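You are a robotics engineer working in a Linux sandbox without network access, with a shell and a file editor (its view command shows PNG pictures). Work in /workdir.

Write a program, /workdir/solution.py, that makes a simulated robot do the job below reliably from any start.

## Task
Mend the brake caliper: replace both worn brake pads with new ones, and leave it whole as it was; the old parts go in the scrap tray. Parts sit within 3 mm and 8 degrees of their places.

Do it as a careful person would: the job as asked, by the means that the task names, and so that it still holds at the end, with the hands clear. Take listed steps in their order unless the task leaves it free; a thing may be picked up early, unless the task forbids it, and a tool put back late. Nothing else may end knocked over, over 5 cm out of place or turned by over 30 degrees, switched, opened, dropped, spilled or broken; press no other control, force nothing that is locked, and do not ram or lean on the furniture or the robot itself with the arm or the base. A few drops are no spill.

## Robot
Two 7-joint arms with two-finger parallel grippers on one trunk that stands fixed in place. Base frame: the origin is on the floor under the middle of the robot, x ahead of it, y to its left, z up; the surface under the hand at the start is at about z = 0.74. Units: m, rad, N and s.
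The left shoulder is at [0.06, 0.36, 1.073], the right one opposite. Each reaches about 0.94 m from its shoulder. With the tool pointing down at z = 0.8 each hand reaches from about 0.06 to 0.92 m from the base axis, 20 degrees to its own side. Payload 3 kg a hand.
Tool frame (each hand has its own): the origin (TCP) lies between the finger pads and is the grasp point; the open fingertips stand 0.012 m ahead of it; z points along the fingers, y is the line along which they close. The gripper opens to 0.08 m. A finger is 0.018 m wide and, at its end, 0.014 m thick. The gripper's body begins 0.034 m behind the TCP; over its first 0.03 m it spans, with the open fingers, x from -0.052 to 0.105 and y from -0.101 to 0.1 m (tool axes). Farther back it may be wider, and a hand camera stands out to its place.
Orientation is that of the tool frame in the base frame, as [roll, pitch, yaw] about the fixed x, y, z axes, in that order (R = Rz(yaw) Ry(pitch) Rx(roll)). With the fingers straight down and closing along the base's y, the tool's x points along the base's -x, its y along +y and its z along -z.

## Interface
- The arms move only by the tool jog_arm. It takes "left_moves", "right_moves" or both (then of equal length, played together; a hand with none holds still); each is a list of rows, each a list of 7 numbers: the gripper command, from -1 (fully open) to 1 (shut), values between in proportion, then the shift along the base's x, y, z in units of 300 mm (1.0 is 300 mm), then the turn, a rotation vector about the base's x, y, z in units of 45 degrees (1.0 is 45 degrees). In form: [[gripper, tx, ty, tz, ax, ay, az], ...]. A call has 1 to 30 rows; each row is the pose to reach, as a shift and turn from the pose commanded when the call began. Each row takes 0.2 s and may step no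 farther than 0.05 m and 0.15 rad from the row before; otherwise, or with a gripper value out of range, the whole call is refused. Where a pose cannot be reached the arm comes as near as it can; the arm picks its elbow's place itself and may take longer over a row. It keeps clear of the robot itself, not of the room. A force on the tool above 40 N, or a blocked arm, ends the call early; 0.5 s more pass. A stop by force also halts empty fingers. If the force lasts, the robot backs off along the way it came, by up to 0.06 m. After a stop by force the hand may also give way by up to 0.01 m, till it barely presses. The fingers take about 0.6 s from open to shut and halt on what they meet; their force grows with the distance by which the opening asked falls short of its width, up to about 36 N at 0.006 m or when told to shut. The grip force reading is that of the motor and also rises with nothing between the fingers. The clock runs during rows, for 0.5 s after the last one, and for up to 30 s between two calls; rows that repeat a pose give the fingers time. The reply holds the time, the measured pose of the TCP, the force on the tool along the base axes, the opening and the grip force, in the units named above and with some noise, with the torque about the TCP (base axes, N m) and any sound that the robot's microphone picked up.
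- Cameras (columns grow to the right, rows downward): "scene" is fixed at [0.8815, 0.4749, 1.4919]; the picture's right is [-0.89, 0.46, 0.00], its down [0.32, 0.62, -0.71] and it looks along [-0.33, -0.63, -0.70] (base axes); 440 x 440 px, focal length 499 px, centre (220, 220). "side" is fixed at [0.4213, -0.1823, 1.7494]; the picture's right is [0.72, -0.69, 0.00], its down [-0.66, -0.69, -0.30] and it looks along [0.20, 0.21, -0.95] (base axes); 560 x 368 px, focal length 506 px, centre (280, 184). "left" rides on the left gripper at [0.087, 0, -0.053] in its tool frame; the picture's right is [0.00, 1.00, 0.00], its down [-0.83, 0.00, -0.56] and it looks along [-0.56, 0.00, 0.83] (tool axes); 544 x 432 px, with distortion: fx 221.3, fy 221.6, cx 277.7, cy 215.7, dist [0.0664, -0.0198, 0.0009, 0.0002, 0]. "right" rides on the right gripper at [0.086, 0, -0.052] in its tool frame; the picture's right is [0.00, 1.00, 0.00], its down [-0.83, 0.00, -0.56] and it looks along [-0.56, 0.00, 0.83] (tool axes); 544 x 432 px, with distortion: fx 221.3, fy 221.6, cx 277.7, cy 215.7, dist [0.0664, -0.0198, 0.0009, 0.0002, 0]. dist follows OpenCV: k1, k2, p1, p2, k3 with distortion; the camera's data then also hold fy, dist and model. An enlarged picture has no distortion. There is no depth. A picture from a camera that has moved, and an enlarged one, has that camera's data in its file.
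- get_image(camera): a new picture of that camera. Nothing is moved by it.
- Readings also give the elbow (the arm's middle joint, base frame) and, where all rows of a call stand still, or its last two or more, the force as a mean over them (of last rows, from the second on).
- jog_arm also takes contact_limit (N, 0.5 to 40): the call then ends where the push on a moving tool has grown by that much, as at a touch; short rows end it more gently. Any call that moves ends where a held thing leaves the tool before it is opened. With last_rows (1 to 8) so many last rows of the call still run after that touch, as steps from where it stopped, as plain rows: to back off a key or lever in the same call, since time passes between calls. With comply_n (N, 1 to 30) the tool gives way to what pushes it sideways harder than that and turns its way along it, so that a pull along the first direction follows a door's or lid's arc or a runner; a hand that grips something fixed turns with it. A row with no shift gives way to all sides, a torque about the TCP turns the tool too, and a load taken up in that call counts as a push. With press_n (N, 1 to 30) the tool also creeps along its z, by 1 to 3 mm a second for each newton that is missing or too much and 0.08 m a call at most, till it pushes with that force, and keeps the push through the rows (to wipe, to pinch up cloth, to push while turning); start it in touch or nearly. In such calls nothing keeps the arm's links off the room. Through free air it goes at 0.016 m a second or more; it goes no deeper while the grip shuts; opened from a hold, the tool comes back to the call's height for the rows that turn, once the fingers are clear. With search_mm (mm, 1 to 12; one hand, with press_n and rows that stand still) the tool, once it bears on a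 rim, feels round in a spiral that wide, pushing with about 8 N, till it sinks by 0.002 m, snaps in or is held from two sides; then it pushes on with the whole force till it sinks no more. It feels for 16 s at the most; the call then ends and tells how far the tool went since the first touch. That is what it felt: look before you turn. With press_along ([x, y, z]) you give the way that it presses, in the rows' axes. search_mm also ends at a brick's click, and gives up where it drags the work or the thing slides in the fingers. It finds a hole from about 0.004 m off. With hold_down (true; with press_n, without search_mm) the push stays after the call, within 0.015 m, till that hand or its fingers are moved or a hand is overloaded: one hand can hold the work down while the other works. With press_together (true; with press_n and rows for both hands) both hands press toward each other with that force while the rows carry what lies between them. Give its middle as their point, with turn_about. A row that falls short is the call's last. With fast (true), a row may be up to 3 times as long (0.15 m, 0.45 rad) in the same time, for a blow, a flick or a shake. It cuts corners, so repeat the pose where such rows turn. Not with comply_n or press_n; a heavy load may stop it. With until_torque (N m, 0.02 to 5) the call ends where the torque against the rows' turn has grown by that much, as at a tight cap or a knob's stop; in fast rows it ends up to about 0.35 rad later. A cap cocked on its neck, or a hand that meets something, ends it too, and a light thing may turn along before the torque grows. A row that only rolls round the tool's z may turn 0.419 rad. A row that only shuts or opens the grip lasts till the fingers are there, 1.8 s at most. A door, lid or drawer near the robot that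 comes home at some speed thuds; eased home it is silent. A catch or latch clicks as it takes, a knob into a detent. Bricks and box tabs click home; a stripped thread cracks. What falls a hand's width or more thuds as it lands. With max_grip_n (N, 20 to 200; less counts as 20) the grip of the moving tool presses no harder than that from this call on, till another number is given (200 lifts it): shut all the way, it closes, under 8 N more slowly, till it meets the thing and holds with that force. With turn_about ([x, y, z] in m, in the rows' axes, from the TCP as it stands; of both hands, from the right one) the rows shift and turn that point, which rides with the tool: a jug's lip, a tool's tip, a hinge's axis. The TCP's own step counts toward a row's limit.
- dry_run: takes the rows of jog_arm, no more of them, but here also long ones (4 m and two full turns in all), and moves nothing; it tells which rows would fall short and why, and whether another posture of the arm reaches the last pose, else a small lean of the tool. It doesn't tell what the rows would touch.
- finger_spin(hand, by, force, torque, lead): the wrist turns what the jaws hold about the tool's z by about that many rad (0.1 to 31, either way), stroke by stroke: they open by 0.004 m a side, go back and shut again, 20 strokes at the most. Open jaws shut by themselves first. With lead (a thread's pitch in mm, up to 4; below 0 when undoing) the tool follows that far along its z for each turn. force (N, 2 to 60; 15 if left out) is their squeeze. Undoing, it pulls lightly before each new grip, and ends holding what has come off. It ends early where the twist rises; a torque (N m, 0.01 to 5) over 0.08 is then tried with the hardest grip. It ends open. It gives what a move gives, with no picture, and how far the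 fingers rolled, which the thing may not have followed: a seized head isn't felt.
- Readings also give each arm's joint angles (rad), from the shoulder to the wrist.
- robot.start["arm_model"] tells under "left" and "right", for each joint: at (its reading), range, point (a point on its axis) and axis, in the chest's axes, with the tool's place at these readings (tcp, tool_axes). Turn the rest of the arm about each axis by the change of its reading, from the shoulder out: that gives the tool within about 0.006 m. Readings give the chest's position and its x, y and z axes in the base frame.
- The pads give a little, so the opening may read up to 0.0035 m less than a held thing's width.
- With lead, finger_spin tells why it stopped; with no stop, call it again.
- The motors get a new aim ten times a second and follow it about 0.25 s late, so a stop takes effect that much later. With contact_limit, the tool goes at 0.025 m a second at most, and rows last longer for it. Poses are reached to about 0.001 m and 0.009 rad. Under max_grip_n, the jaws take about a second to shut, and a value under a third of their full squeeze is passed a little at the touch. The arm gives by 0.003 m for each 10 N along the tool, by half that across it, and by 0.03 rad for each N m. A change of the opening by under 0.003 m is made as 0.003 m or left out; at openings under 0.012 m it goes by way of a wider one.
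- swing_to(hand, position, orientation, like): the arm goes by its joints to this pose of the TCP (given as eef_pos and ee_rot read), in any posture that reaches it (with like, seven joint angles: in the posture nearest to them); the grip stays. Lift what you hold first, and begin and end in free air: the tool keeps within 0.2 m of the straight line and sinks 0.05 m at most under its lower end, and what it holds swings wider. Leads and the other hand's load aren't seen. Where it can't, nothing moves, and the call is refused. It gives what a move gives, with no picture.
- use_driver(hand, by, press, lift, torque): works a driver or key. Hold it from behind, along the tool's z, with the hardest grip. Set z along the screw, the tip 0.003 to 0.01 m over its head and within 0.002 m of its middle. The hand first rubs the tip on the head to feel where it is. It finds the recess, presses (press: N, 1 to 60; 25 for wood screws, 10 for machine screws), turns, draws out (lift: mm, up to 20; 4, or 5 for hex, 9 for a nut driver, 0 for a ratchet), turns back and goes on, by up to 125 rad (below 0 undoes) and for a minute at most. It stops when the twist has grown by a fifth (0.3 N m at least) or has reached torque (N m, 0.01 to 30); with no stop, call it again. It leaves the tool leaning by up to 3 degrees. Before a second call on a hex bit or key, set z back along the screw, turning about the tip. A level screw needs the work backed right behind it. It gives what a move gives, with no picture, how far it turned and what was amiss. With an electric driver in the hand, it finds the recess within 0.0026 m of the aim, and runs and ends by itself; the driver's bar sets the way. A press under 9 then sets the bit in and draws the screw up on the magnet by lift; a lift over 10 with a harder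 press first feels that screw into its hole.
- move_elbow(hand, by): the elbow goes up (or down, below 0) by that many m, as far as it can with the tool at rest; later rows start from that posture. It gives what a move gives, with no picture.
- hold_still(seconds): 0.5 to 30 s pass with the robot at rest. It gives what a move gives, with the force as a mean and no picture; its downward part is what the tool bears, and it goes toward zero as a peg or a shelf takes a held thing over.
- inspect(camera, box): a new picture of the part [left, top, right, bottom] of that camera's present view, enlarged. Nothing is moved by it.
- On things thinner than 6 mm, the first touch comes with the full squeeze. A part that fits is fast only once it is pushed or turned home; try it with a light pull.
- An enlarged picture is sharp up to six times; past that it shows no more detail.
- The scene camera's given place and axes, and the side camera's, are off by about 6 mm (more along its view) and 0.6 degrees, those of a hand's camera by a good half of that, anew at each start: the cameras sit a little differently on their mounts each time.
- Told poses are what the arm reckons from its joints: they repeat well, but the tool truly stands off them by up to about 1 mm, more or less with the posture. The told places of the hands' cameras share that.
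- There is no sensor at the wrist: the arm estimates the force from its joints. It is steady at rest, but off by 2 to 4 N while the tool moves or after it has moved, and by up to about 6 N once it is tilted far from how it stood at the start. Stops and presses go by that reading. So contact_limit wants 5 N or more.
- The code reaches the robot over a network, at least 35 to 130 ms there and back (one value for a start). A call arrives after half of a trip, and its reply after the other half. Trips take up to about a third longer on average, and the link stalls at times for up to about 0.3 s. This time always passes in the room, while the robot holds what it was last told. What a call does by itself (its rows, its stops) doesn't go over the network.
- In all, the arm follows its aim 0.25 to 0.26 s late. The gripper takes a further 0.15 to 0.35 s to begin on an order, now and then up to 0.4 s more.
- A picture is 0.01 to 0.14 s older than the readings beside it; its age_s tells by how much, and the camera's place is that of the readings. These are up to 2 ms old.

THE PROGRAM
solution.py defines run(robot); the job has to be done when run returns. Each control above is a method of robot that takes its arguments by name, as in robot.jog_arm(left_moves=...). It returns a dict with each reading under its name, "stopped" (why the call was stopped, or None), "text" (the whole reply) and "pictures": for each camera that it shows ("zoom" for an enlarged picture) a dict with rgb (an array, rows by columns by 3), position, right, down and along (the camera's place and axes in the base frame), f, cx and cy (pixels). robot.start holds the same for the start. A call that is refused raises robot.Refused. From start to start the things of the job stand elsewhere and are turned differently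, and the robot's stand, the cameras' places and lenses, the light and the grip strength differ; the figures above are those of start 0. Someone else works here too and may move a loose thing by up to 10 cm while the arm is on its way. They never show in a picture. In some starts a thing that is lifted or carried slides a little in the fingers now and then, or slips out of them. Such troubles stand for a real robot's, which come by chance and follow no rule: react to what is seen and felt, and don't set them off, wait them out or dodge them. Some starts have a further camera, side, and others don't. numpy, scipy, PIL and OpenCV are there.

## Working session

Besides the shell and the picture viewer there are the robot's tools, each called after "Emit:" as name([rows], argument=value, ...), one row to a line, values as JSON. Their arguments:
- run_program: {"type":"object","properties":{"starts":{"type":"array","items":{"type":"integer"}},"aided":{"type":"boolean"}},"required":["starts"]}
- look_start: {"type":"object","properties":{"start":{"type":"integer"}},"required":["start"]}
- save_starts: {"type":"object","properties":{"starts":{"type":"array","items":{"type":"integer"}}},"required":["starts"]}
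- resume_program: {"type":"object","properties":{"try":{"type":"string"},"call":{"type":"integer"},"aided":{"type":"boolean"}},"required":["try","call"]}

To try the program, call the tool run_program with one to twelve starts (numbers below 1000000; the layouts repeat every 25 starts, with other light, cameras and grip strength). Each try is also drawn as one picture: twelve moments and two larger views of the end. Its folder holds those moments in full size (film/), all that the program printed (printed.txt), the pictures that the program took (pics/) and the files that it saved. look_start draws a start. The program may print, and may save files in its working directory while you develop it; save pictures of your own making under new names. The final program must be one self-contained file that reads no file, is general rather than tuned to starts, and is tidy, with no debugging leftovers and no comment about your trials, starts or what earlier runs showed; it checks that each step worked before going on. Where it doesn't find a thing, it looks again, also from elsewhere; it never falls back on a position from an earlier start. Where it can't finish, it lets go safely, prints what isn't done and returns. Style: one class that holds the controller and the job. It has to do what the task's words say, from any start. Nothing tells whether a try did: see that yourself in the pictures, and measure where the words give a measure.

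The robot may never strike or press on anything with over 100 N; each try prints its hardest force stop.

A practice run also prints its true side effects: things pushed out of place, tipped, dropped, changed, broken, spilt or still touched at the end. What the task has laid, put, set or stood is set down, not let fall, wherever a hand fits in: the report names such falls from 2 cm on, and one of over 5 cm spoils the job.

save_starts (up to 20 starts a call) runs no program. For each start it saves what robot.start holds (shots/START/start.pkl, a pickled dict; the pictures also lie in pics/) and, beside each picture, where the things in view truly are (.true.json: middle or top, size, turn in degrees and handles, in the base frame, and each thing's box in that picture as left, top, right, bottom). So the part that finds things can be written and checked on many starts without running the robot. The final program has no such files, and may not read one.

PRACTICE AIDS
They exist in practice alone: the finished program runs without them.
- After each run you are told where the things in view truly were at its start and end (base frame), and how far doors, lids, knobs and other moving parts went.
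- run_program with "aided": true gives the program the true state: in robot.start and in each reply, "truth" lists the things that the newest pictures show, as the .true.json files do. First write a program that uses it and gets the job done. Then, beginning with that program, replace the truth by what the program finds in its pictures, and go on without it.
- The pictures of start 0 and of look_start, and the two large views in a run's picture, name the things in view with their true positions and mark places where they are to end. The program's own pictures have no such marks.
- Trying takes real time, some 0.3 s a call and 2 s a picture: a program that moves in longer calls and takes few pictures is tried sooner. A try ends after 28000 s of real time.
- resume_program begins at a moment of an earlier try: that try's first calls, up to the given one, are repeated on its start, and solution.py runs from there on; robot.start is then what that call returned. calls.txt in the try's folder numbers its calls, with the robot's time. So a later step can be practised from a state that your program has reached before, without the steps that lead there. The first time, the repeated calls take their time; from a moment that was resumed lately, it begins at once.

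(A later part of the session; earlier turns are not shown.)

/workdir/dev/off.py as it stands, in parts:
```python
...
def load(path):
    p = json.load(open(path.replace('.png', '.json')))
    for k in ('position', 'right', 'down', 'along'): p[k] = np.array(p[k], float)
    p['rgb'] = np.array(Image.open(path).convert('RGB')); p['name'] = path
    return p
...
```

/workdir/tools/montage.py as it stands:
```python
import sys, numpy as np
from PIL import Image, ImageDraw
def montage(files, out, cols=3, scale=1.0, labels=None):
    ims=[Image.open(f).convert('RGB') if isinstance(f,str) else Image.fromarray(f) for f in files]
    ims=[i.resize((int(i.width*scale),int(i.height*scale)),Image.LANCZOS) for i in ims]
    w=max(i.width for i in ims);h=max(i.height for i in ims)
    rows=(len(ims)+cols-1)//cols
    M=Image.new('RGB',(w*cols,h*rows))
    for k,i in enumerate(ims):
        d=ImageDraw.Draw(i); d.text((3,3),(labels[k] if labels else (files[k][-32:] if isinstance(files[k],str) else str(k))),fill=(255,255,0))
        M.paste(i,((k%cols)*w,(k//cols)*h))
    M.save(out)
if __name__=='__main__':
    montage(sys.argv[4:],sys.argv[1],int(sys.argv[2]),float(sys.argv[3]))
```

```bash
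cd /workdir; for r in 005 006 007 009 010 011 012 013; do echo $r; ls runs/${r}_start0/pics | grep png | tr '\n' ' '; echo; done; python3 - <<'E'
import sys; sys.path[:0]=['/workdir/dev','/workdir/tools']
from edge import *
from montage import montage
data=pickle.load(open('runs/014_start5/cal.pkl','rb'))
print([(d['zoom']['rgb'].shape, round(d['zoom']['f'])) for d in data][:18])
montage([d['zoom']['rgb'] for d in data[:12]],'pics/m.png',4,0.7)
E
```

```text
005
029_right.png 030_zoom.png 032_right.png 033_zoom.png 035_right.png 036_zoom.png 039_right.png 040_zoom.png 042_right.png 043_zoom.png 045_right.png 046_zoom.png 050_right.png 051_zoom.png 053_right.png 054_zoom.png 057_right.png 058_zoom.png 061_right.png 062_zoom.png 
006
030_right.png 031_zoom.png 034_right.png 035_zoom.png 037_right.png 038_zoom.png 048_right.png 049_zoom.png 051_right.png 052_zoom.png 057_right.png 058_zoom.png 060_right.png 061_zoom.png 066_right.png 067_zoom.png 070_right.png 071_zoom.png 077_right.png 078_zoom.png 084_right.png 085_zoom.png 088_right.png 089_zoom.png 
007
093_right.png 094_zoom.png 101_right.png 102_zoom.png 105_left.png 106_zoom.png 112_right.png 113_zoom.png 115_right.png 116_zoom.png 124_right.png 125_zoom.png 132_right.png 133_zoom.png 135_left.png 136_zoom.png 142_right.png 143_zoom.png 146_right.png 147_zoom.png 151_right.png 152_zoom.png 154_right.png 155_zoom.png 158_right.png 159_zoom.png 161_right.png 162_zoom.png 164_right.png 165_zoom.png 168_right.png 169_zoom.png 
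009
099_right.png 100_zoom.png 102_right.png 104_right.png 107_right.png 109_right.png 111_right.png 113_right.png 116_right.png 117_zoom.png 128_right.png 129_zoom.png 131_right.png 133_right.png 136_right.png 138_right.png 140_right.png 142_right.png 144_right.png 145_zoom.png 149_right.png 150_zoom.png 152_right.png 153_zoom.png 155_right.png 156_zoom.png 159_right.png 160_zoom.png 162_right.png 163_zoom.png 165_right.png 166_zoom.png 
010
169_left.png 170_zoom.png 172_left.png 173_zoom.png 175_left.png 176_zoom.png 179_left.png 180_zoom.png 186_left.png 187_zoom.png 189_left.png 190_zoom.png 192_left.png 193_zoom.png 198_left.png 199_zoom.png 201_left.png 202_zoom.png 204_left.png 205_zoom.png 208_left.png 209_zoom.png 
011
181_left.png 182_zoom.png 185_left.png 186_zoom.png 189_left.png 190_zoom.png 201_left.png 202_zoom.png 209_left.png 210_zoom.png 214_left.png 215_zoom.png 223_right.png 224_zoom.png 226_right.png 227_zoom.png 230_right.png 231_zoom.png 238_right.png 239_zoom.png 
012
240_right.png 242_right.png 245_right.png 247_right.png 249_right.png 251_right.png 253_right.png 255_right.png 257_right.png 259_right.png 261_right.png 262_right.png 263_zoom.png 269_right.png 270_zoom.png 277_right.png 278_zoom.png 280_right.png 282_right.png 284_right.png 286_right.png 288_right.png 290_right.png 292_right.png 296_right.png 297_zoom.png 
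013
294_right.png 296_right.png 298_right.png 300_right.png 303_right.png 308_right.png 309_zoom.png 311_right.png 312_zoom.png 315_right.png 316_zoom.png 318_right.png 319_zoom.png 
[((435, 544, 3), 473), ((435, 544, 3), 472), ((435, 544, 3), 473), ((435, 544, 3), 477), ((435, 544, 3), 473), ((435, 544, 3), 473), ((435, 544, 3), 473), ((435, 544, 3), 472), ((435, 544, 3), 473), ((435, 544, 3), 473), ((435, 544, 3), 472), ((435, 544, 3), 473), ((435, 544, 3), 472), ((435, 544, 3), 440), ((435, 544, 3), 510), ((435, 544, 3), 610), ((435, 544, 3), 760), ((435, 544, 3), 893)]
```

View /workdir/pics/m.png

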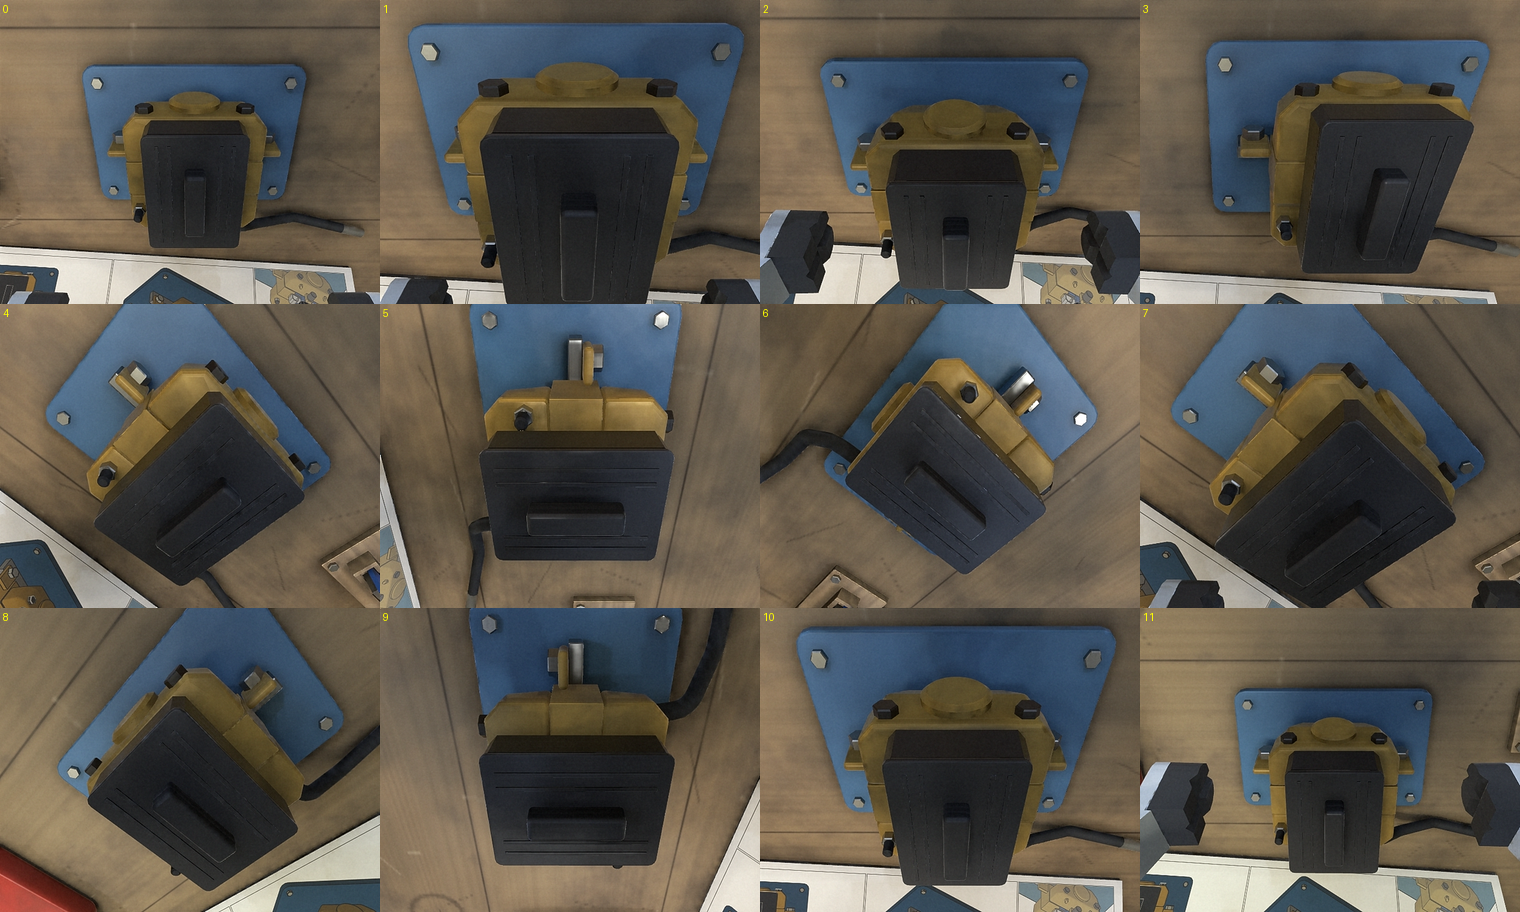

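```bash
cd /workdir; python3 tools/montage.py pics/m.png 3 1.0 runs/005_start0/pics/{030,033,036,040,043,046,051,054,058}_zoom.png;  python3 tools/montage.py pics/m2.png 3 1.0 runs/009_start0/pics/{145,150,153,156,160,163}_zoom.png runs/010_start0/pics/{170,173,176}_zoom.png
```

```text
(no output)
```

View /workdir/pics/m.png

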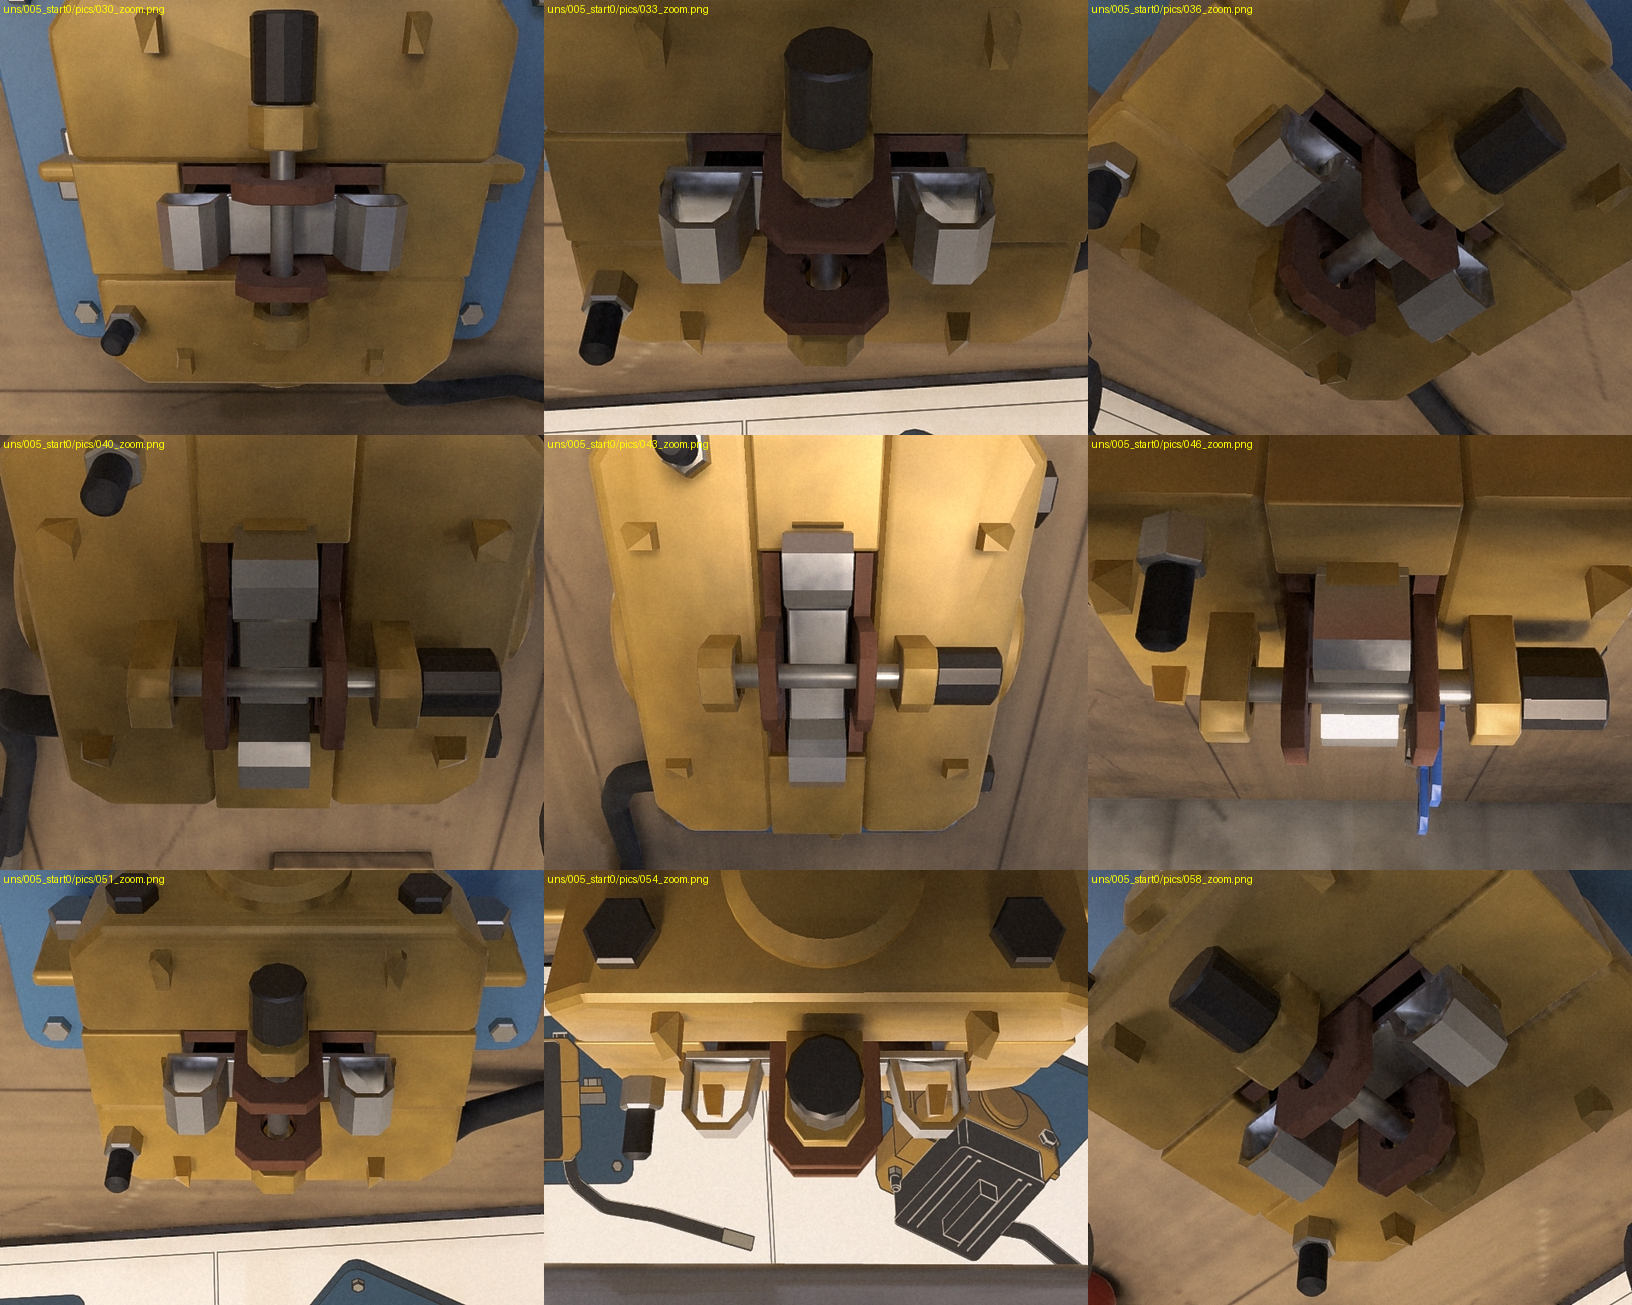

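View /workdir/pics/m2.png

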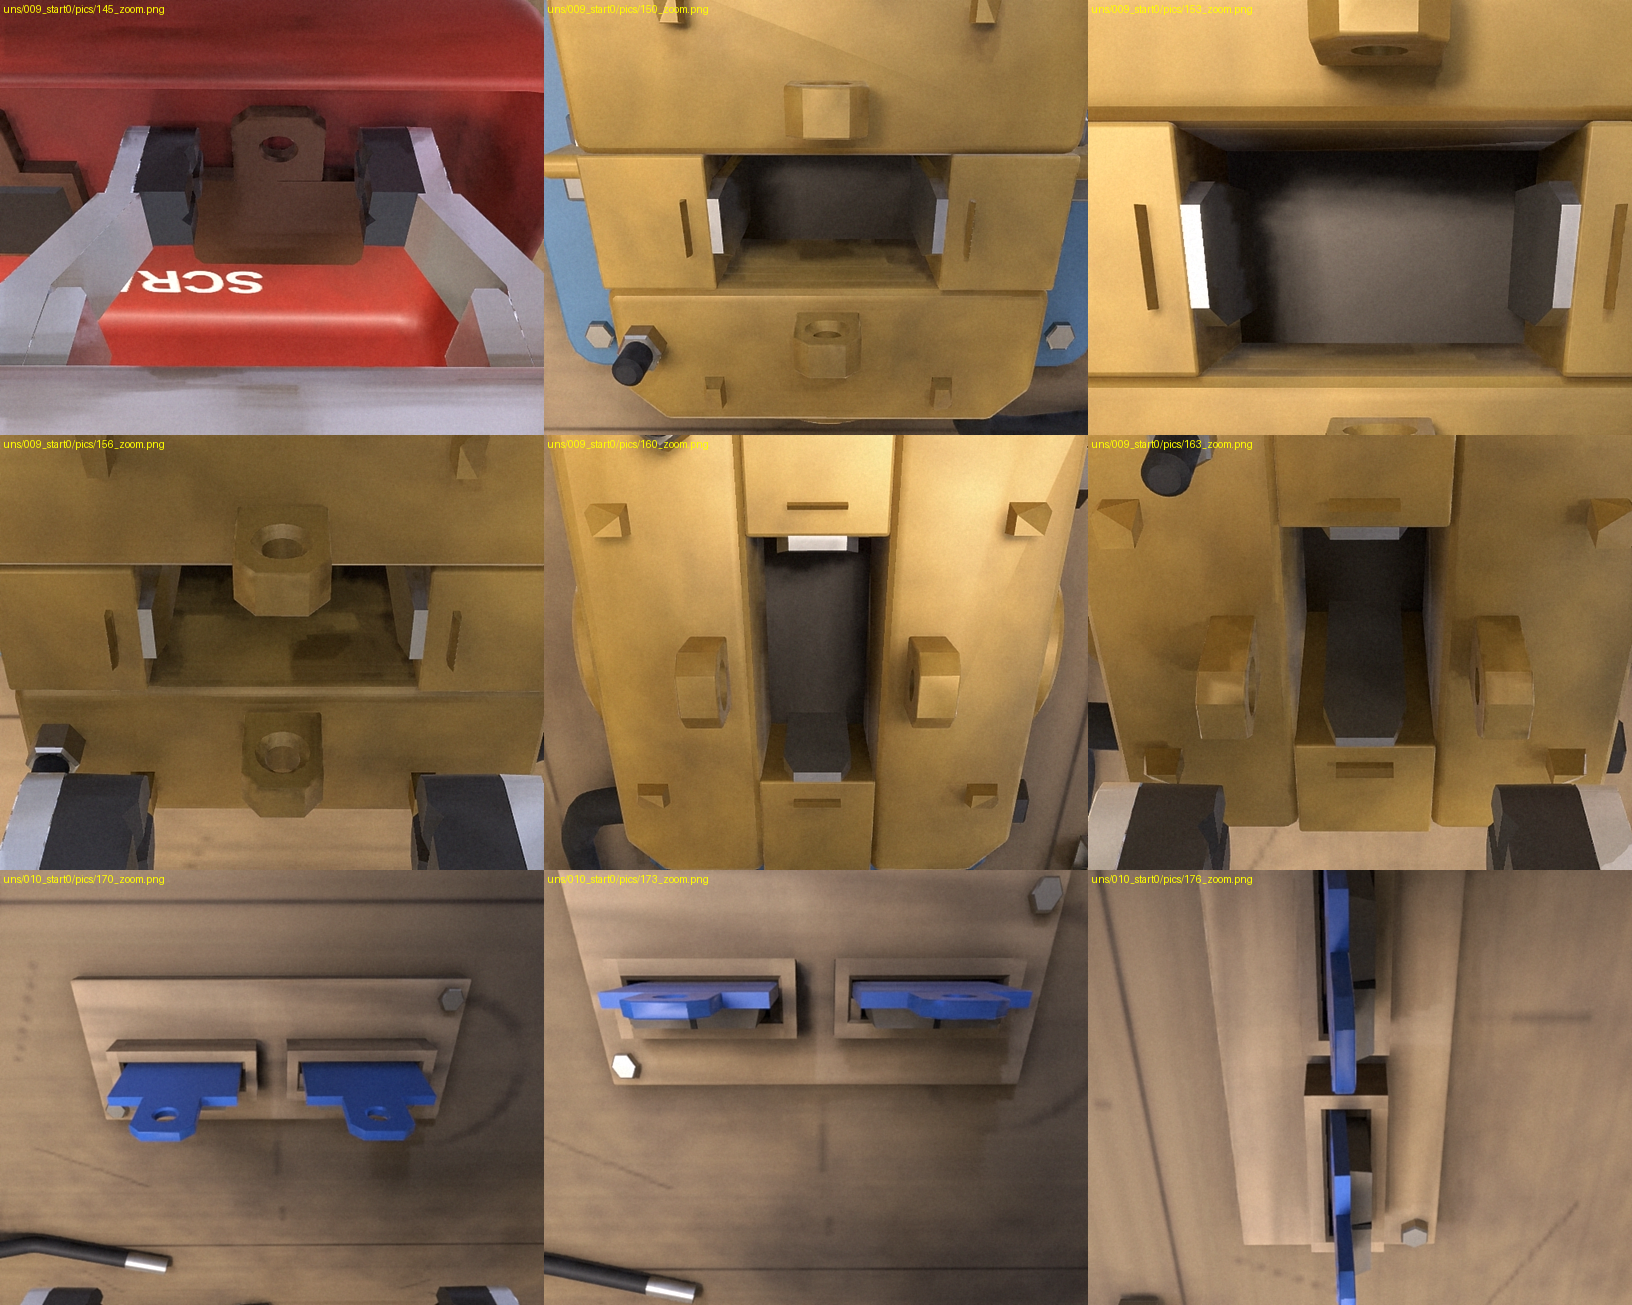

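```bash
cd /workdir; ls runs/009_start0; cat runs/009_start0/solution.py 2>/dev/null | head -80; grep -n "T " runs/012_start0/printed.txt | head -30; grep -n "T " runs/011_start0/printed.txt | head -20
```

```text
calls.txt
film
film.png
pics
printed.txt
solution.py
import sys, os
sys.path.insert(0, '/workdir/dev')
from base import *
def run(robot):
    c = Ctl(robot)
    C = np.array([0.655, -0.06, 0.81])
    h = 'right'
    def look(X=C, half=80):
        r = robot.get_image(camera=h); truth(r, ['worn'])
        c.zoom_at(h, r['pictures'][h], X, half)
    for k, s in enumerate((-1, 1)):
        P = C + [s*0.00975, 0, 0]
        c.move(h, P + [0, 0, 0.05], DOWN, width=0.03, hold=3)
        c.move(h, P + [0, 0, 0.0155], step=0.005, contact_limit=8)
        c.move(h, width=0, max_grip_n=20, tag='grip')
        c.move(h, P + [0, 0, 0.08], step=0.008, tag='lift')
        T = np.array([0.645, -0.325 + s*0.035, 0.744])
        c.move(h, T + [0, 0, 0.14])
        E = T + [0.025, 0, 0]
        L = 0.0535
        def arc(a): return E + L*np.array([-np.sin(np.radians(a)), 0, np.cos(np.radians(a))])
        c.move(h, arc(25) + [0, 0, 0.015], ry(-25) @ DOWN)
        c.move(h, arc(25), step=0.003, contact_limit=5)
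        look(T, 120)
        for a, t in ((30, 22), (35, 19), (45, 12), (55, 6), (65, 0), (72, 0)):
            c.move(h, arc(a) + [0, 0, -0.001], ry(-t) @ DOWN, step=0.004, tag='arc')
            truth(robot.get_image(camera=h), ['worn'])
        c.move(h, width=0.034, hold=3)
        look(T, 120)
        c.move(h, arc(72) + [0, 0, 0.13])
    view(c, 'right', C, 0, 0, -0.06, 0.06, half=100)
    view(c, 'right', C, 0, 0, -0.087, 0.06, half=70)
    view(c, 'right', C, 0, 0, 0.0, 0.045, half=70)
    view(c, 'right', C, 90, 0, -0.06, 0.06, half=100)
    view(c, 'right', C, 90, 0, 0.0, 0.045, half=70)
    view(c, 'right', C, 0, 0, 0.0, 0.06, half=70)
2:      T pad pin [0.601, -0.061, 0.819] [0.012, 0.012, 0.063] yaw -90.0 tilt 90 [0.812, 0.825]
4:      T pad pin [0.605, -0.06, 0.819] [0.012, 0.012, 0.063] yaw -90.0 tilt 90 [0.813, 0.825]
6:      T pad pin [0.615, -0.06, 0.819] [0.012, 0.012, 0.063] yaw -89.0 tilt 90 [0.813, 0.825]
8:      T pad pin [0.625, -0.06, 0.819] [0.012, 0.012, 0.063] yaw -89.0 tilt 90 [0.813, 0.825]
10:      T pad pin [0.629, -0.06, 0.818] [0.012, 0.012, 0.063] yaw -90.0 tilt 91 [0.812, 0.825]
12:      T pad pin [0.637, -0.06, 0.819] [0.012, 0.012, 0.063] yaw -90.0 tilt 91 [0.812, 0.825]
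14:      T pad pin [0.641, -0.06, 0.819] [0.012, 0.012, 0.063] yaw -90.0 tilt 91 [0.812, 0.826]
16:      T pad pin [0.645, -0.06, 0.819] [0.012, 0.012, 0.063] yaw -90.0 tilt 91 [0.812, 0.826]
19:      T pad pin [0.648, -0.06, 0.819] [0.012, 0.012, 0.063] yaw -90.0 tilt 91 [0.812, 0.826]
21:      T pad pin [0.649, -0.06, 0.819] [0.012, 0.012, 0.063] yaw -90.0 tilt 91 [0.812, 0.826]
23:      T pad pin [0.649, -0.06, 0.819] [0.012, 0.012, 0.063] yaw -90.0 tilt 91 [0.812, 0.826]
24:      T pad pin [0.649, -0.06, 0.819] [0.012, 0.012, 0.063] yaw -90.0 tilt 91 [0.812, 0.826]
29:      T pad pin [0.649, -0.06, 0.819] [0.012, 0.012, 0.063] yaw -90.0 tilt 90 [0.812, 0.825]
35:      T dust cover [0.656, -0.061, 0.854] [0.062, 0.084, 0.036] yaw -90.0 tilt 0 [0.836, 0.872]
37:      T dust cover [0.656, -0.061, 0.84] [0.062, 0.084, 0.036] yaw -90.0 tilt 0 [0.822, 0.858]
39:      T dust cover [0.656, -0.061, 0.834] [0.062, 0.084, 0.036] yaw -90.0 tilt 0 [0.816, 0.852]
41:      T dust cover [0.655, -0.06, 0.83] [0.062, 0.084, 0.036] yaw -90.0 tilt 0 [0.812, 0.848]
43:      T dust cover [0.655, -0.06, 0.829] [0.062, 0.084, 0.036] yaw -90.0 tilt 0 [0.811, 0.847]
45:      T dust cover [0.655, -0.06, 0.829] [0.062, 0.084, 0.036] yaw -90.0 tilt 0 [0.811, 0.847]
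47:      T dust cover [0.656, -0.06, 0.829] [0.062, 0.084, 0.036] yaw -90.0 tilt 0 [0.811, 0.847]
49:      T dust cover [0.656, -0.06, 0.829] [0.062, 0.084, 0.036] yaw -90.0 tilt 0 [0.811, 0.847]
52:      T dust cover [0.655, -0.06, 0.829] [0.062, 0.084, 0.036] yaw -90.0 tilt 0 [0.811, 0.847]
12:      T new brake pad [0.629, 0.209, 0.776] [0.044, 0.009, 0.057] yaw -90.0 tilt 3 [0.748, 0.805]
13:      T new brake pad [0.663, -0.06, 0.845] [0.044, 0.009, 0.057] yaw 90.0 tilt 1 [0.816, 0.874]
17:      T new brake pad [0.629, 0.209, 0.776] [0.044, 0.009, 0.057] yaw -90.0 tilt 3 [0.748, 0.805]
18:      T new brake pad [0.663, -0.06, 0.838] [0.044, 0.009, 0.057] yaw 90.0 tilt 1 [0.809, 0.867]
21:      T new brake pad [0.629, 0.209, 0.776] [0.044, 0.009, 0.057] yaw -90.0 tilt 3 [0.748, 0.805]
22:      T new brake pad [0.661, -0.06, 0.8] [0.044, 0.009, 0.057] yaw 90.0 tilt 1 [0.772, 0.829]
31:      T new brake pad [0.648, -0.061, 0.845] [0.044, 0.009, 0.057] yaw -90.0 tilt 1 [0.817, 0.874]
32:      T new brake pad [0.661, -0.06, 0.8] [0.044, 0.009, 0.057] yaw 90.0 tilt 1 [0.772, 0.829]
39:      T new brake pad [0.648, -0.06, 0.8] [0.044, 0.009, 0.057] yaw -90.0 tilt 1 [0.772, 0.829]
40:      T new brake pad [0.661, -0.06, 0.8] [0.044, 0.009, 0.057] yaw 90.0 tilt 1 [0.772, 0.829]
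43:      T new brake pad [0.649, -0.06, 0.8] [0.044, 0.009, 0.057] yaw -90.0 tilt 2 [0.772, 0.829]
44:      T new brake pad [0.661, -0.06, 0.8] [0.044, 0.009, 0.057] yaw 90.0 tilt 1 [0.772, 0.829]
51:      T pad spring [0.655, -0.06, 0.84] [0.052, 0.013, 0.013] yaw -90.0 tilt 0 [0.834, 0.847]
53:      T pad spring [0.655, -0.06, 0.817] [0.052, 0.013, 0.013] yaw -90.0 tilt 0 [0.81, 0.823]
56:      T pad spring [0.656, -0.06, 0.816] [0.052, 0.013, 0.013] yaw -90.0 tilt 0 [0.81, 0.823]
62:      T pad pin [0.594, -0.06, 0.819] [0.012, 0.012, 0.063] yaw -90.0 tilt 90 [0.812, 0.825]
```

```bash
cd /workdir; cat > dev/aid1.py <<'E'
import sys, os, pickle, re
import numpy as np, cv2
from scipy.spatial.transform import Rotation as Rot
np.set_printoptions(precision=2, suppress=True, linewidth=220)
inv = np.linalg.inv
def T(x=0, y=0, z=0, rx=0, ry=0, rz=0):
    M = np.eye(4); M[:3,:3] = Rot.from_euler('xyz', [rx, ry, rz], degrees=True).as_matrix(); M[:3,3] = x, y, z; return M
DOWN = T(ry=180)
def six(M): return np.r_[M[:3,3], Rot.from_matrix(M[:3,:3]).as_euler('xyz', degrees=True)]
class A:
    def __init__(s, robot):
        s.robot = robot; s.last = robot.start; s.log = open('log.txt', 'w'); s.data = []; s.known = {}
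        s.aim = {h: s.pose(h) for h in ('left', 'right')}; s.jaw = {'left': 80, 'right': 80}
    def say(s, *a): print(*a, file=s.log, flush=True)
    def pose(s, h):
        return T(*np.array(s.last[h+'_eef_pos'])*1000, *np.degrees(s.last[h+'_ee_rot']))
    def row(s, h, M):
        A = s.aim[h]
        return [float(v) for v in (np.clip(1-s.jaw[h]/40, -1, 1), *(M[:3,3]-A[:3,3])/300, *Rot.from_matrix(M[:3,:3]@A[:3,:3].T).as_rotvec()/(np.pi/4))]
    def go(s, h, M=None, jaw=None, step=40, hold=0, tag='', **kw):
        A = s.aim[h]; M = A if M is None else M
        if jaw is not None: s.jaw[h] = jaw
        r = np.array(s.row(h, M)); n = max(1, int(np.ceil(max(np.linalg.norm(r[1:4])*300/step, np.linalg.norm(r[4:])*np.pi/4/0.13))))
        if n + hold > 30:
            H = np.eye(4); H[:3,3] = (A[:3,3]+M[:3,3])/2; H[:3,:3] = Rot.from_rotvec(r[4:]*np.pi/8).as_matrix()@A[:3,:3]
            if s.go(h, H, step=step, tag=tag, **kw): return s.last['stopped']
            return s.go(h, M, step=step, hold=hold, tag=tag, **kw)
        rows = [[r[0], *map(float, r[1:]*k/n)] for k in list(range(1, n+1)) + [n]*hold]
        s.last = q = s.robot.jog_arm(**{h+'_moves': rows}, **kw)
        extra = [l for l in q['text'].split('\n') if not l.startswith(('left_', 'right_', 'clock', 'chest', 'left joints allow', 'right joints allow'))]
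        s.say('  ', tag, h[0], 't', q['clock'], six(s.pose(h)@DOWN), 'err', M[:3,3]-s.pose(h)[:3,3], 'F', q[h+'_contact_force'], 'w', q[h+'_grip_width'], 'g', q[h+'_finger_force'], extra or '')
        s.aim[h] = s.pose(h) if q['stopped'] or 'out of reach' in q['text'] else M
        return q['stopped']
    def settle(s, h, M, n=2):
        for i in range(n):
            P = s.pose(h); N = s.aim[h].copy(); N[:3,3] += M[:3,3]-P[:3,3]; N[:3,:3] = M[:3,:3]@P[:3,:3].T@N[:3,:3]
            s.go(h, N, tag='settle')
    def reach(s, h, poses):
        return 'fall short' not in s.robot.dry_run(**{h+'_moves': [s.row(h, M) for M in poses]})['text']
    def look(s, h, tag, X=None, half=90):
        r = s.robot.get_image(camera=h); p = r['pictures'][h]; z = None
        if X is not None:
            d = np.array(X)/1000 - p['position']; u = p['f']*(d@p['right'])/(d@p['along'])+p['cx']; v = p['f']*(d@p['down'])/(d@p['along'])+p['cy']
            hh = half*432/544; u = np.clip(u, half, 544-half); v = np.clip(v, hh, 432-hh)
            z = s.robot.inspect(camera=h, box=[float(u-half), float(v-hh), float(u+half), float(v+hh)])['pictures']['zoom']
        s.data.append(dict(h=h, tag=tag, tool=s.pose(h), w=s.last[h+'_grip_width']*1000, full=p, zoom=z, truth=r['truth']))
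        s.say('LOOK', tag, len(s.data)-1)
        for t in r['truth']:
            if 'centre' in t:
                k = (t['name'], tuple(t['centre']), t['yaw'], t['tilt'])
                if k not in s.known: s.say('      T', *k)
                s.known[k] = 1
        return r['truth']
    def near(s, tr, name, X):
        c = [t for t in tr if t['name'] == name and 'centre' in t]
        t = min(c, key=lambda t: np.linalg.norm(np.array(t['centre'])*1000-X))
        return np.array(t['centre'])*1000, t
    def over(s, h, M, z=900, jaw=None):
        A = s.aim[h].copy()
        if A[2,3] < z-5: A[2,3] = z; s.go(h, A, step=20)
        B = M.copy(); B[2,3] = max(z, M[2,3]); s.go(h, B, jaw=jaw)
    def use(s, h):
        o = 'left' if h == 'right' else 'right'
        if s.aim[o][2,3] < 990:
            s.go(o, T(z=60)@s.aim[o]); s.go(o, T(480, 360 if o == 'left' else -360, 1010)@DOWN)
    def main(s):
        t = [t for t in s.robot.start['truth'] if t['name'] == 'dust cover'][0]
        C = np.array(t['centre'][:2] + [0.81])*1000; K = T(*C); s.say('C', C)
        lean = {}
        for h in ('left', 'right'):
            for l in (0, 8, 16, 24):
                if s.reach(h, [K@T(25, 0, z)@T(ry=-l)@DOWN for z in (90, 15)]): break
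            lean[h] = l
        s.say('lean', lean)
        main = 'right' if C[1] < 15 else 'left'; sy = -1 if main == 'right' else 1
        for h in (('left', 'right') if main == 'right' else ('right', 'left')):
            s.use(h); o = 1 if h == 'left' else -1
            s.over(h, K@T(-150, o*100, 130)@DOWN)
            s.look(h, 'high')
            for w in (72, 45, 18):
                s.go(h, jaw=w, hold=3); s.look(h, 'fingers', s.pose(h)[:3,3], 50+w*1.1)
            s.go(h, jaw=80)
            for d in ((-40, o*70, 80), (-40, -o*30, 80), (0, 0, 70)):
                s.go(h, K@T(*d)@T(ry=-lean[h])@DOWN, hold=1); s.look(h, 'caliper', C+[0, 0, -20], 140)
            if h != main: s.go(h, T(z=60)@s.aim[h])
        h = main; L = T(ry=-lean[h])@DOWN
        G = dict(cover=T(0, 0, 18)@DOWN, pin=T(-10, 0, 6)@DOWN, spring=T(0, 0, 16)@DOWN)
        seat = dict(cover=K, pin=K@T(-24.5, 0, 9), spring=K)
        park = dict(cover=K@T(-160, 110*sy, -70), pin=K@T(-180, -10*sy, -63.5), spring=K@T(-140, -80*sy, -70))
        jaws = dict(cover=80, pin=17, spring=66); names = dict(cover='dust cover', pin='pad pin', spring='pad spring')
        for n in ('cover', 'pin', 'spring'):
            P = seat[n]@G[n]
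            s.over(h, P, 870, jaw=jaws[n]); s.go(h, T(z=45)@P, hold=2); s.look(h, n+' seated', C, 130)
            s.go(h, T(z=14)@P, step=20); s.settle(h, T(z=14)@P, 1)
            s.go(h, T(z=-14)@s.aim[h], step=5, contact_limit=10)
            s.go(h, jaw=0, max_grip_n=200, tag='grip'); s.go(h, hold=2)
            s.look(h, n+' gripped', s.pose(h)[:3,3], 110)
            if n == 'pin': s.go(h, T(x=-60)@s.aim[h], step=6, tag='pull'); s.look(h, n+' out', (s.pose(h)@T(-30))[:3,3], 80)
            s.go(h, T(z=40)@s.aim[h], step=6, tag='lift'); s.look(h, n+' lifted', s.pose(h)[:3,3], 110)
            P = park[n]@G[n]
            s.over(h, P, 870); s.go(h, T(z=12)@P, step=25); s.look(h, n+' carried', s.pose(h)[:3,3], 110)
            s.go(h, T(z=-4)@P, step=3, contact_limit=5, tag='down')
            s.go(h, jaw=jaws[n]+(8 if n == 'pin' else 0), hold=4); s.go(h, T(z=55)@s.aim[h], step=15)
            s.look(h, n+' parked', park[n][:3,3], 110)
        h = 'right'; s.use(h); l = lean[h]
        for k in (-1, 1):
            P = K@T(k*9.75, 0, 15.5+l/10)@T(ry=-l)@DOWN
            s.over(h, P, 880, jaw=30); s.go(h, T(z=45)@P, hold=2); s.look(h, 'old seated', C, 130)
            s.go(h, T(z=14)@P, step=20); s.settle(h, T(z=14)@P, 1)
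            s.go(h, T(z=-14)@s.aim[h], step=5, contact_limit=10)
            s.go(h, jaw=0, max_grip_n=20, tag='grip'); s.go(h, hold=2)
            s.go(h, T(z=65)@s.aim[h], step=8, tag='lift'); s.look(h, 'old lifted', (s.pose(h)@T(z=25))[:3,3], 110)
            s.over(h, K@T(-10, -265, 80)@DOWN, 890)
            tr = s.look(h, 'tray', (s.pose(h)@T(z=25))[:3,3], 110)
            c, t = s.near(tr, 'scrap tray', C); yaw = (t['yaw']+180) % 180 - 90
            E = T(c[0], c[1], 744, rz=yaw)@T(25, 35*k); Lp = 53.5+l/10
            def arc(a, t, dz=0): return E@T(-Lp*np.sin(np.radians(a)), 0, Lp*np.cos(np.radians(a))+dz, ry=-t)@DOWN
            a0 = max(25-l, 15)
            s.go(h, arc(a0, a0+l, 80)); s.go(h, arc(a0, a0+l, 12), step=20); s.go(h, arc(a0, a0+l, -2), step=3, contact_limit=5, tag='touch')
            for a, t in ((30, 22), (35, 19), (45, 12), (55, 6), (65, 0), (72, 0)): s.go(h, arc(a, t, -1), step=4, tag='arc')
            s.look(h, 'laid')
            s.go(h, jaw=34, hold=4); s.go(h, T(z=100)@s.aim[h], step=20); s.look(h, 'in tray', E[:3,3], 150)
        h = 'left'; s.use(h); l = lean[h]
        for k, y in ((1, 201), (-1, 269)):
            s.over(h, K@T(-27, y, 55)@DOWN, 880, jaw=30); s.go(h, K@T(-27, y, 45)@DOWN, hold=2)
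            tr = s.look(h, 'rack', C+[-27, y, -30], 120)
            c, t = s.near(tr, 'new brake pad', C+[-26, y, -34])
            pad = T(c[0]-1.2, c[1], 786, ry=3, rz=t['yaw']+90)
            S = K@T(k*9.0, 0, 0, rz=90+90*k); g = inv(S)@K@T(k*9.0, 0, 15.5+l/10)@T(ry=-l)@DOWN; P = pad@g
            if k == 1: s.go(h, T(*P[:3,3]+[0, 0, 60], rz=-90)@DOWN); s.look(h, 'rack side', C+[-27, y, -30], 120)
            s.go(h, T(z=50)@P, hold=1); s.look(h, 'rack above', C+[-27, y, -30], 120)
            s.go(h, T(z=14)@P, step=20); s.settle(h, T(z=14)@P, 1); s.go(h, T(z=-14)@s.aim[h], step=5, contact_limit=10)
            s.go(h, jaw=0, max_grip_n=200, tag='grip'); s.go(h, hold=2); g = inv(pad)@s.pose(h)
            s.look(h, 'new gripped', (s.pose(h)@T(z=25))[:3,3], 100)
            s.go(h, T(z=50)@s.aim[h], step=8, tag='lift'); s.go(h, T(z=45)@s.aim[h]); s.look(h, 'new lifted', (s.pose(h)@T(z=25))[:3,3], 100)
            if k == 1: s.go(h, T(*s.aim[h][:3,3], rz=-90)@DOWN)
            s.over(h, S@g, 895); s.go(h, T(z=58)@S@g, step=20); s.settle(h, T(z=58)@S@g)
            s.look(h, 'new above', C+[0, 0, 10], 130)
            s.go(h, T(z=-60)@s.aim[h], step=3, contact_limit=8, tag='insert')
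            s.look(h, 'new in', C+[0, 0, 10], 130)
            if s.pose(h)[2,3] > 832: s.say('CAUGHT'); return
            s.go(h, jaw=30, hold=4); s.go(h, T(z=50)@s.aim[h], step=15)
        h = main; s.use(h)
        for n in ('spring', 'pin', 'cover'):
            s.over(h, park[n]@G[n], 880, jaw=jaws[n]); s.go(h, T(z=55)@park[n]@G[n], hold=1)
            tr = s.look(h, n+' waiting', park[n][:3,3], 110); c, t = s.near(tr, names[n], park[n][:3,3])
            part = T(c[0], c[1], 740, rz=t['yaw']+90)
            if n == 'pin': part = part@T(-18.5, 0, 5.5, ry=4)
            P = part@G[n]
            s.go(h, T(z=25)@P, step=20); s.settle(h, T(z=25)@P, 1); s.go(h, T(z=-25+(1.5 if n == 'pin' else 0))@s.aim[h], step=5, contact_limit=8)
            s.go(h, jaw=0, max_grip_n=200, tag='grip'); s.go(h, hold=2); g = inv(part)@s.pose(h)
            s.go(h, T(z=30)@s.aim[h], step=8); s.look(h, n+' picked', s.pose(h)[:3,3], 110)
            d = np.array([-54, 0, 0] if n == 'pin' else [0, 0, 28]); P = T(*d)@seat[n]@g
            s.over(h, P, 875); s.go(h, P, step=15); s.settle(h, P)
            s.look(h, n+' before', C+[-20, 0, 10] if n == 'pin' else C+[0, 0, 15], 90 if n == 'pin' else 140)
            s.go(h, T(*-d*{'spring': 1.1, 'pin': 1.2, 'cover': 1.5}[n])@s.aim[h], step=3, contact_limit={'spring': 6, 'pin': 28, 'cover': 34}[n], tag='fit')
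            s.say('   short by', (s.pose(h)-seat[n]@g)[:3,3])
            s.go(h, s.pose(h)); s.go(h, jaw=jaws[n], hold=4); s.go(h, T(z=50)@s.aim[h], step=15); s.look(h, n+' done', C, 130)
def run(robot):
    a = A(robot)
    try: a.main()
    finally: pickle.dump(a.data, open('data.pkl', 'wb'))
E
cat > solution.py <<'E'
import sys
sys.path.insert(0, '/workdir/dev')
from aid1 import run
E
df -h /workdir | tail -1
```

```text
/dev/vda        252G  1.8G   80G   3% /
```

Emit:
run_program(starts=[1,3], aided=true)

```text
start 1: the program ran to its end; ended at 292 s after 324 calls; force stops 0; side effects: none; picture: runs/015_start1/film.png
truly, at the start (base frame, m): new brake pad middle [0.729, 0.259, 0.776], turned -90.0 degrees; new brake pad middle [0.729, 0.191, 0.776], turned -90.0 degrees; dust cover middle [0.755, -0.01, 0.828], turned -90.0 degrees; scrap tray top [0.745, -0.275, 0.744], turned -90.0 degrees
truly, at the end (base frame, m): new brake pad middle [0.749, -0.01, 0.8], turned -90.0 degrees; new brake pad middle [0.762, -0.01, 0.8], turned 90.0 degrees; dust cover middle [0.755, -0.01, 0.828], turned -90.0 degrees; worn brake pad middle [0.737, -0.311, 0.746], turned -90.0 degrees; worn brake pad middle [0.736, -0.241, 0.746], turned 90.0 degrees; scrap tray top [0.745, -0.275, 0.744], turned -90.0 degrees; leaflet middle [1.024, 0.036, 0.873], turned -76.0 degrees; scrap tray middle [0.745, -0.275, 0.754], turned -90.0 degrees

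start 3: the program ran to its end; ended at 312 s after 324 calls; force stops 0; side effects: none; picture: runs/015_start3/film.png
truly, at the start (base frame, m): new brake pad middle [0.579, 0.209, 0.776], turned -90.0 degrees; new brake pad middle [0.579, 0.141, 0.776], turned -90.0 degrees; dust cover middle [0.605, -0.06, 0.828], turned -90.0 degrees; scrap tray top [0.595, -0.325, 0.744], turned -90.0 degrees; scrap tray middle [0.595, -0.325, 0.754], turned -90.0 degrees; leaflet middle [0.909, -0.002, 0.873], turned -92.0 degrees
truly, at the end (base frame, m): new brake pad middle [0.598, -0.06, 0.8], turned -90.0 degrees; new brake pad middle [0.611, -0.06, 0.8], turned 90.0 degrees; dust cover middle [0.605, -0.06, 0.828], turned -90.0 degrees; worn brake pad middle [0.587, -0.36, 0.746], turned -90.0 degrees; worn brake pad middle [0.587, -0.29, 0.746], turned 90.0 degrees; scrap tray top [0.595, -0.325, 0.744], turned -90.0 degrees; scrap tray middle [0.595, -0.325, 0.754], turned -90.0 degrees; leaflet middle [0.909, -0.002, 0.873], turned -92.0 degrees
```

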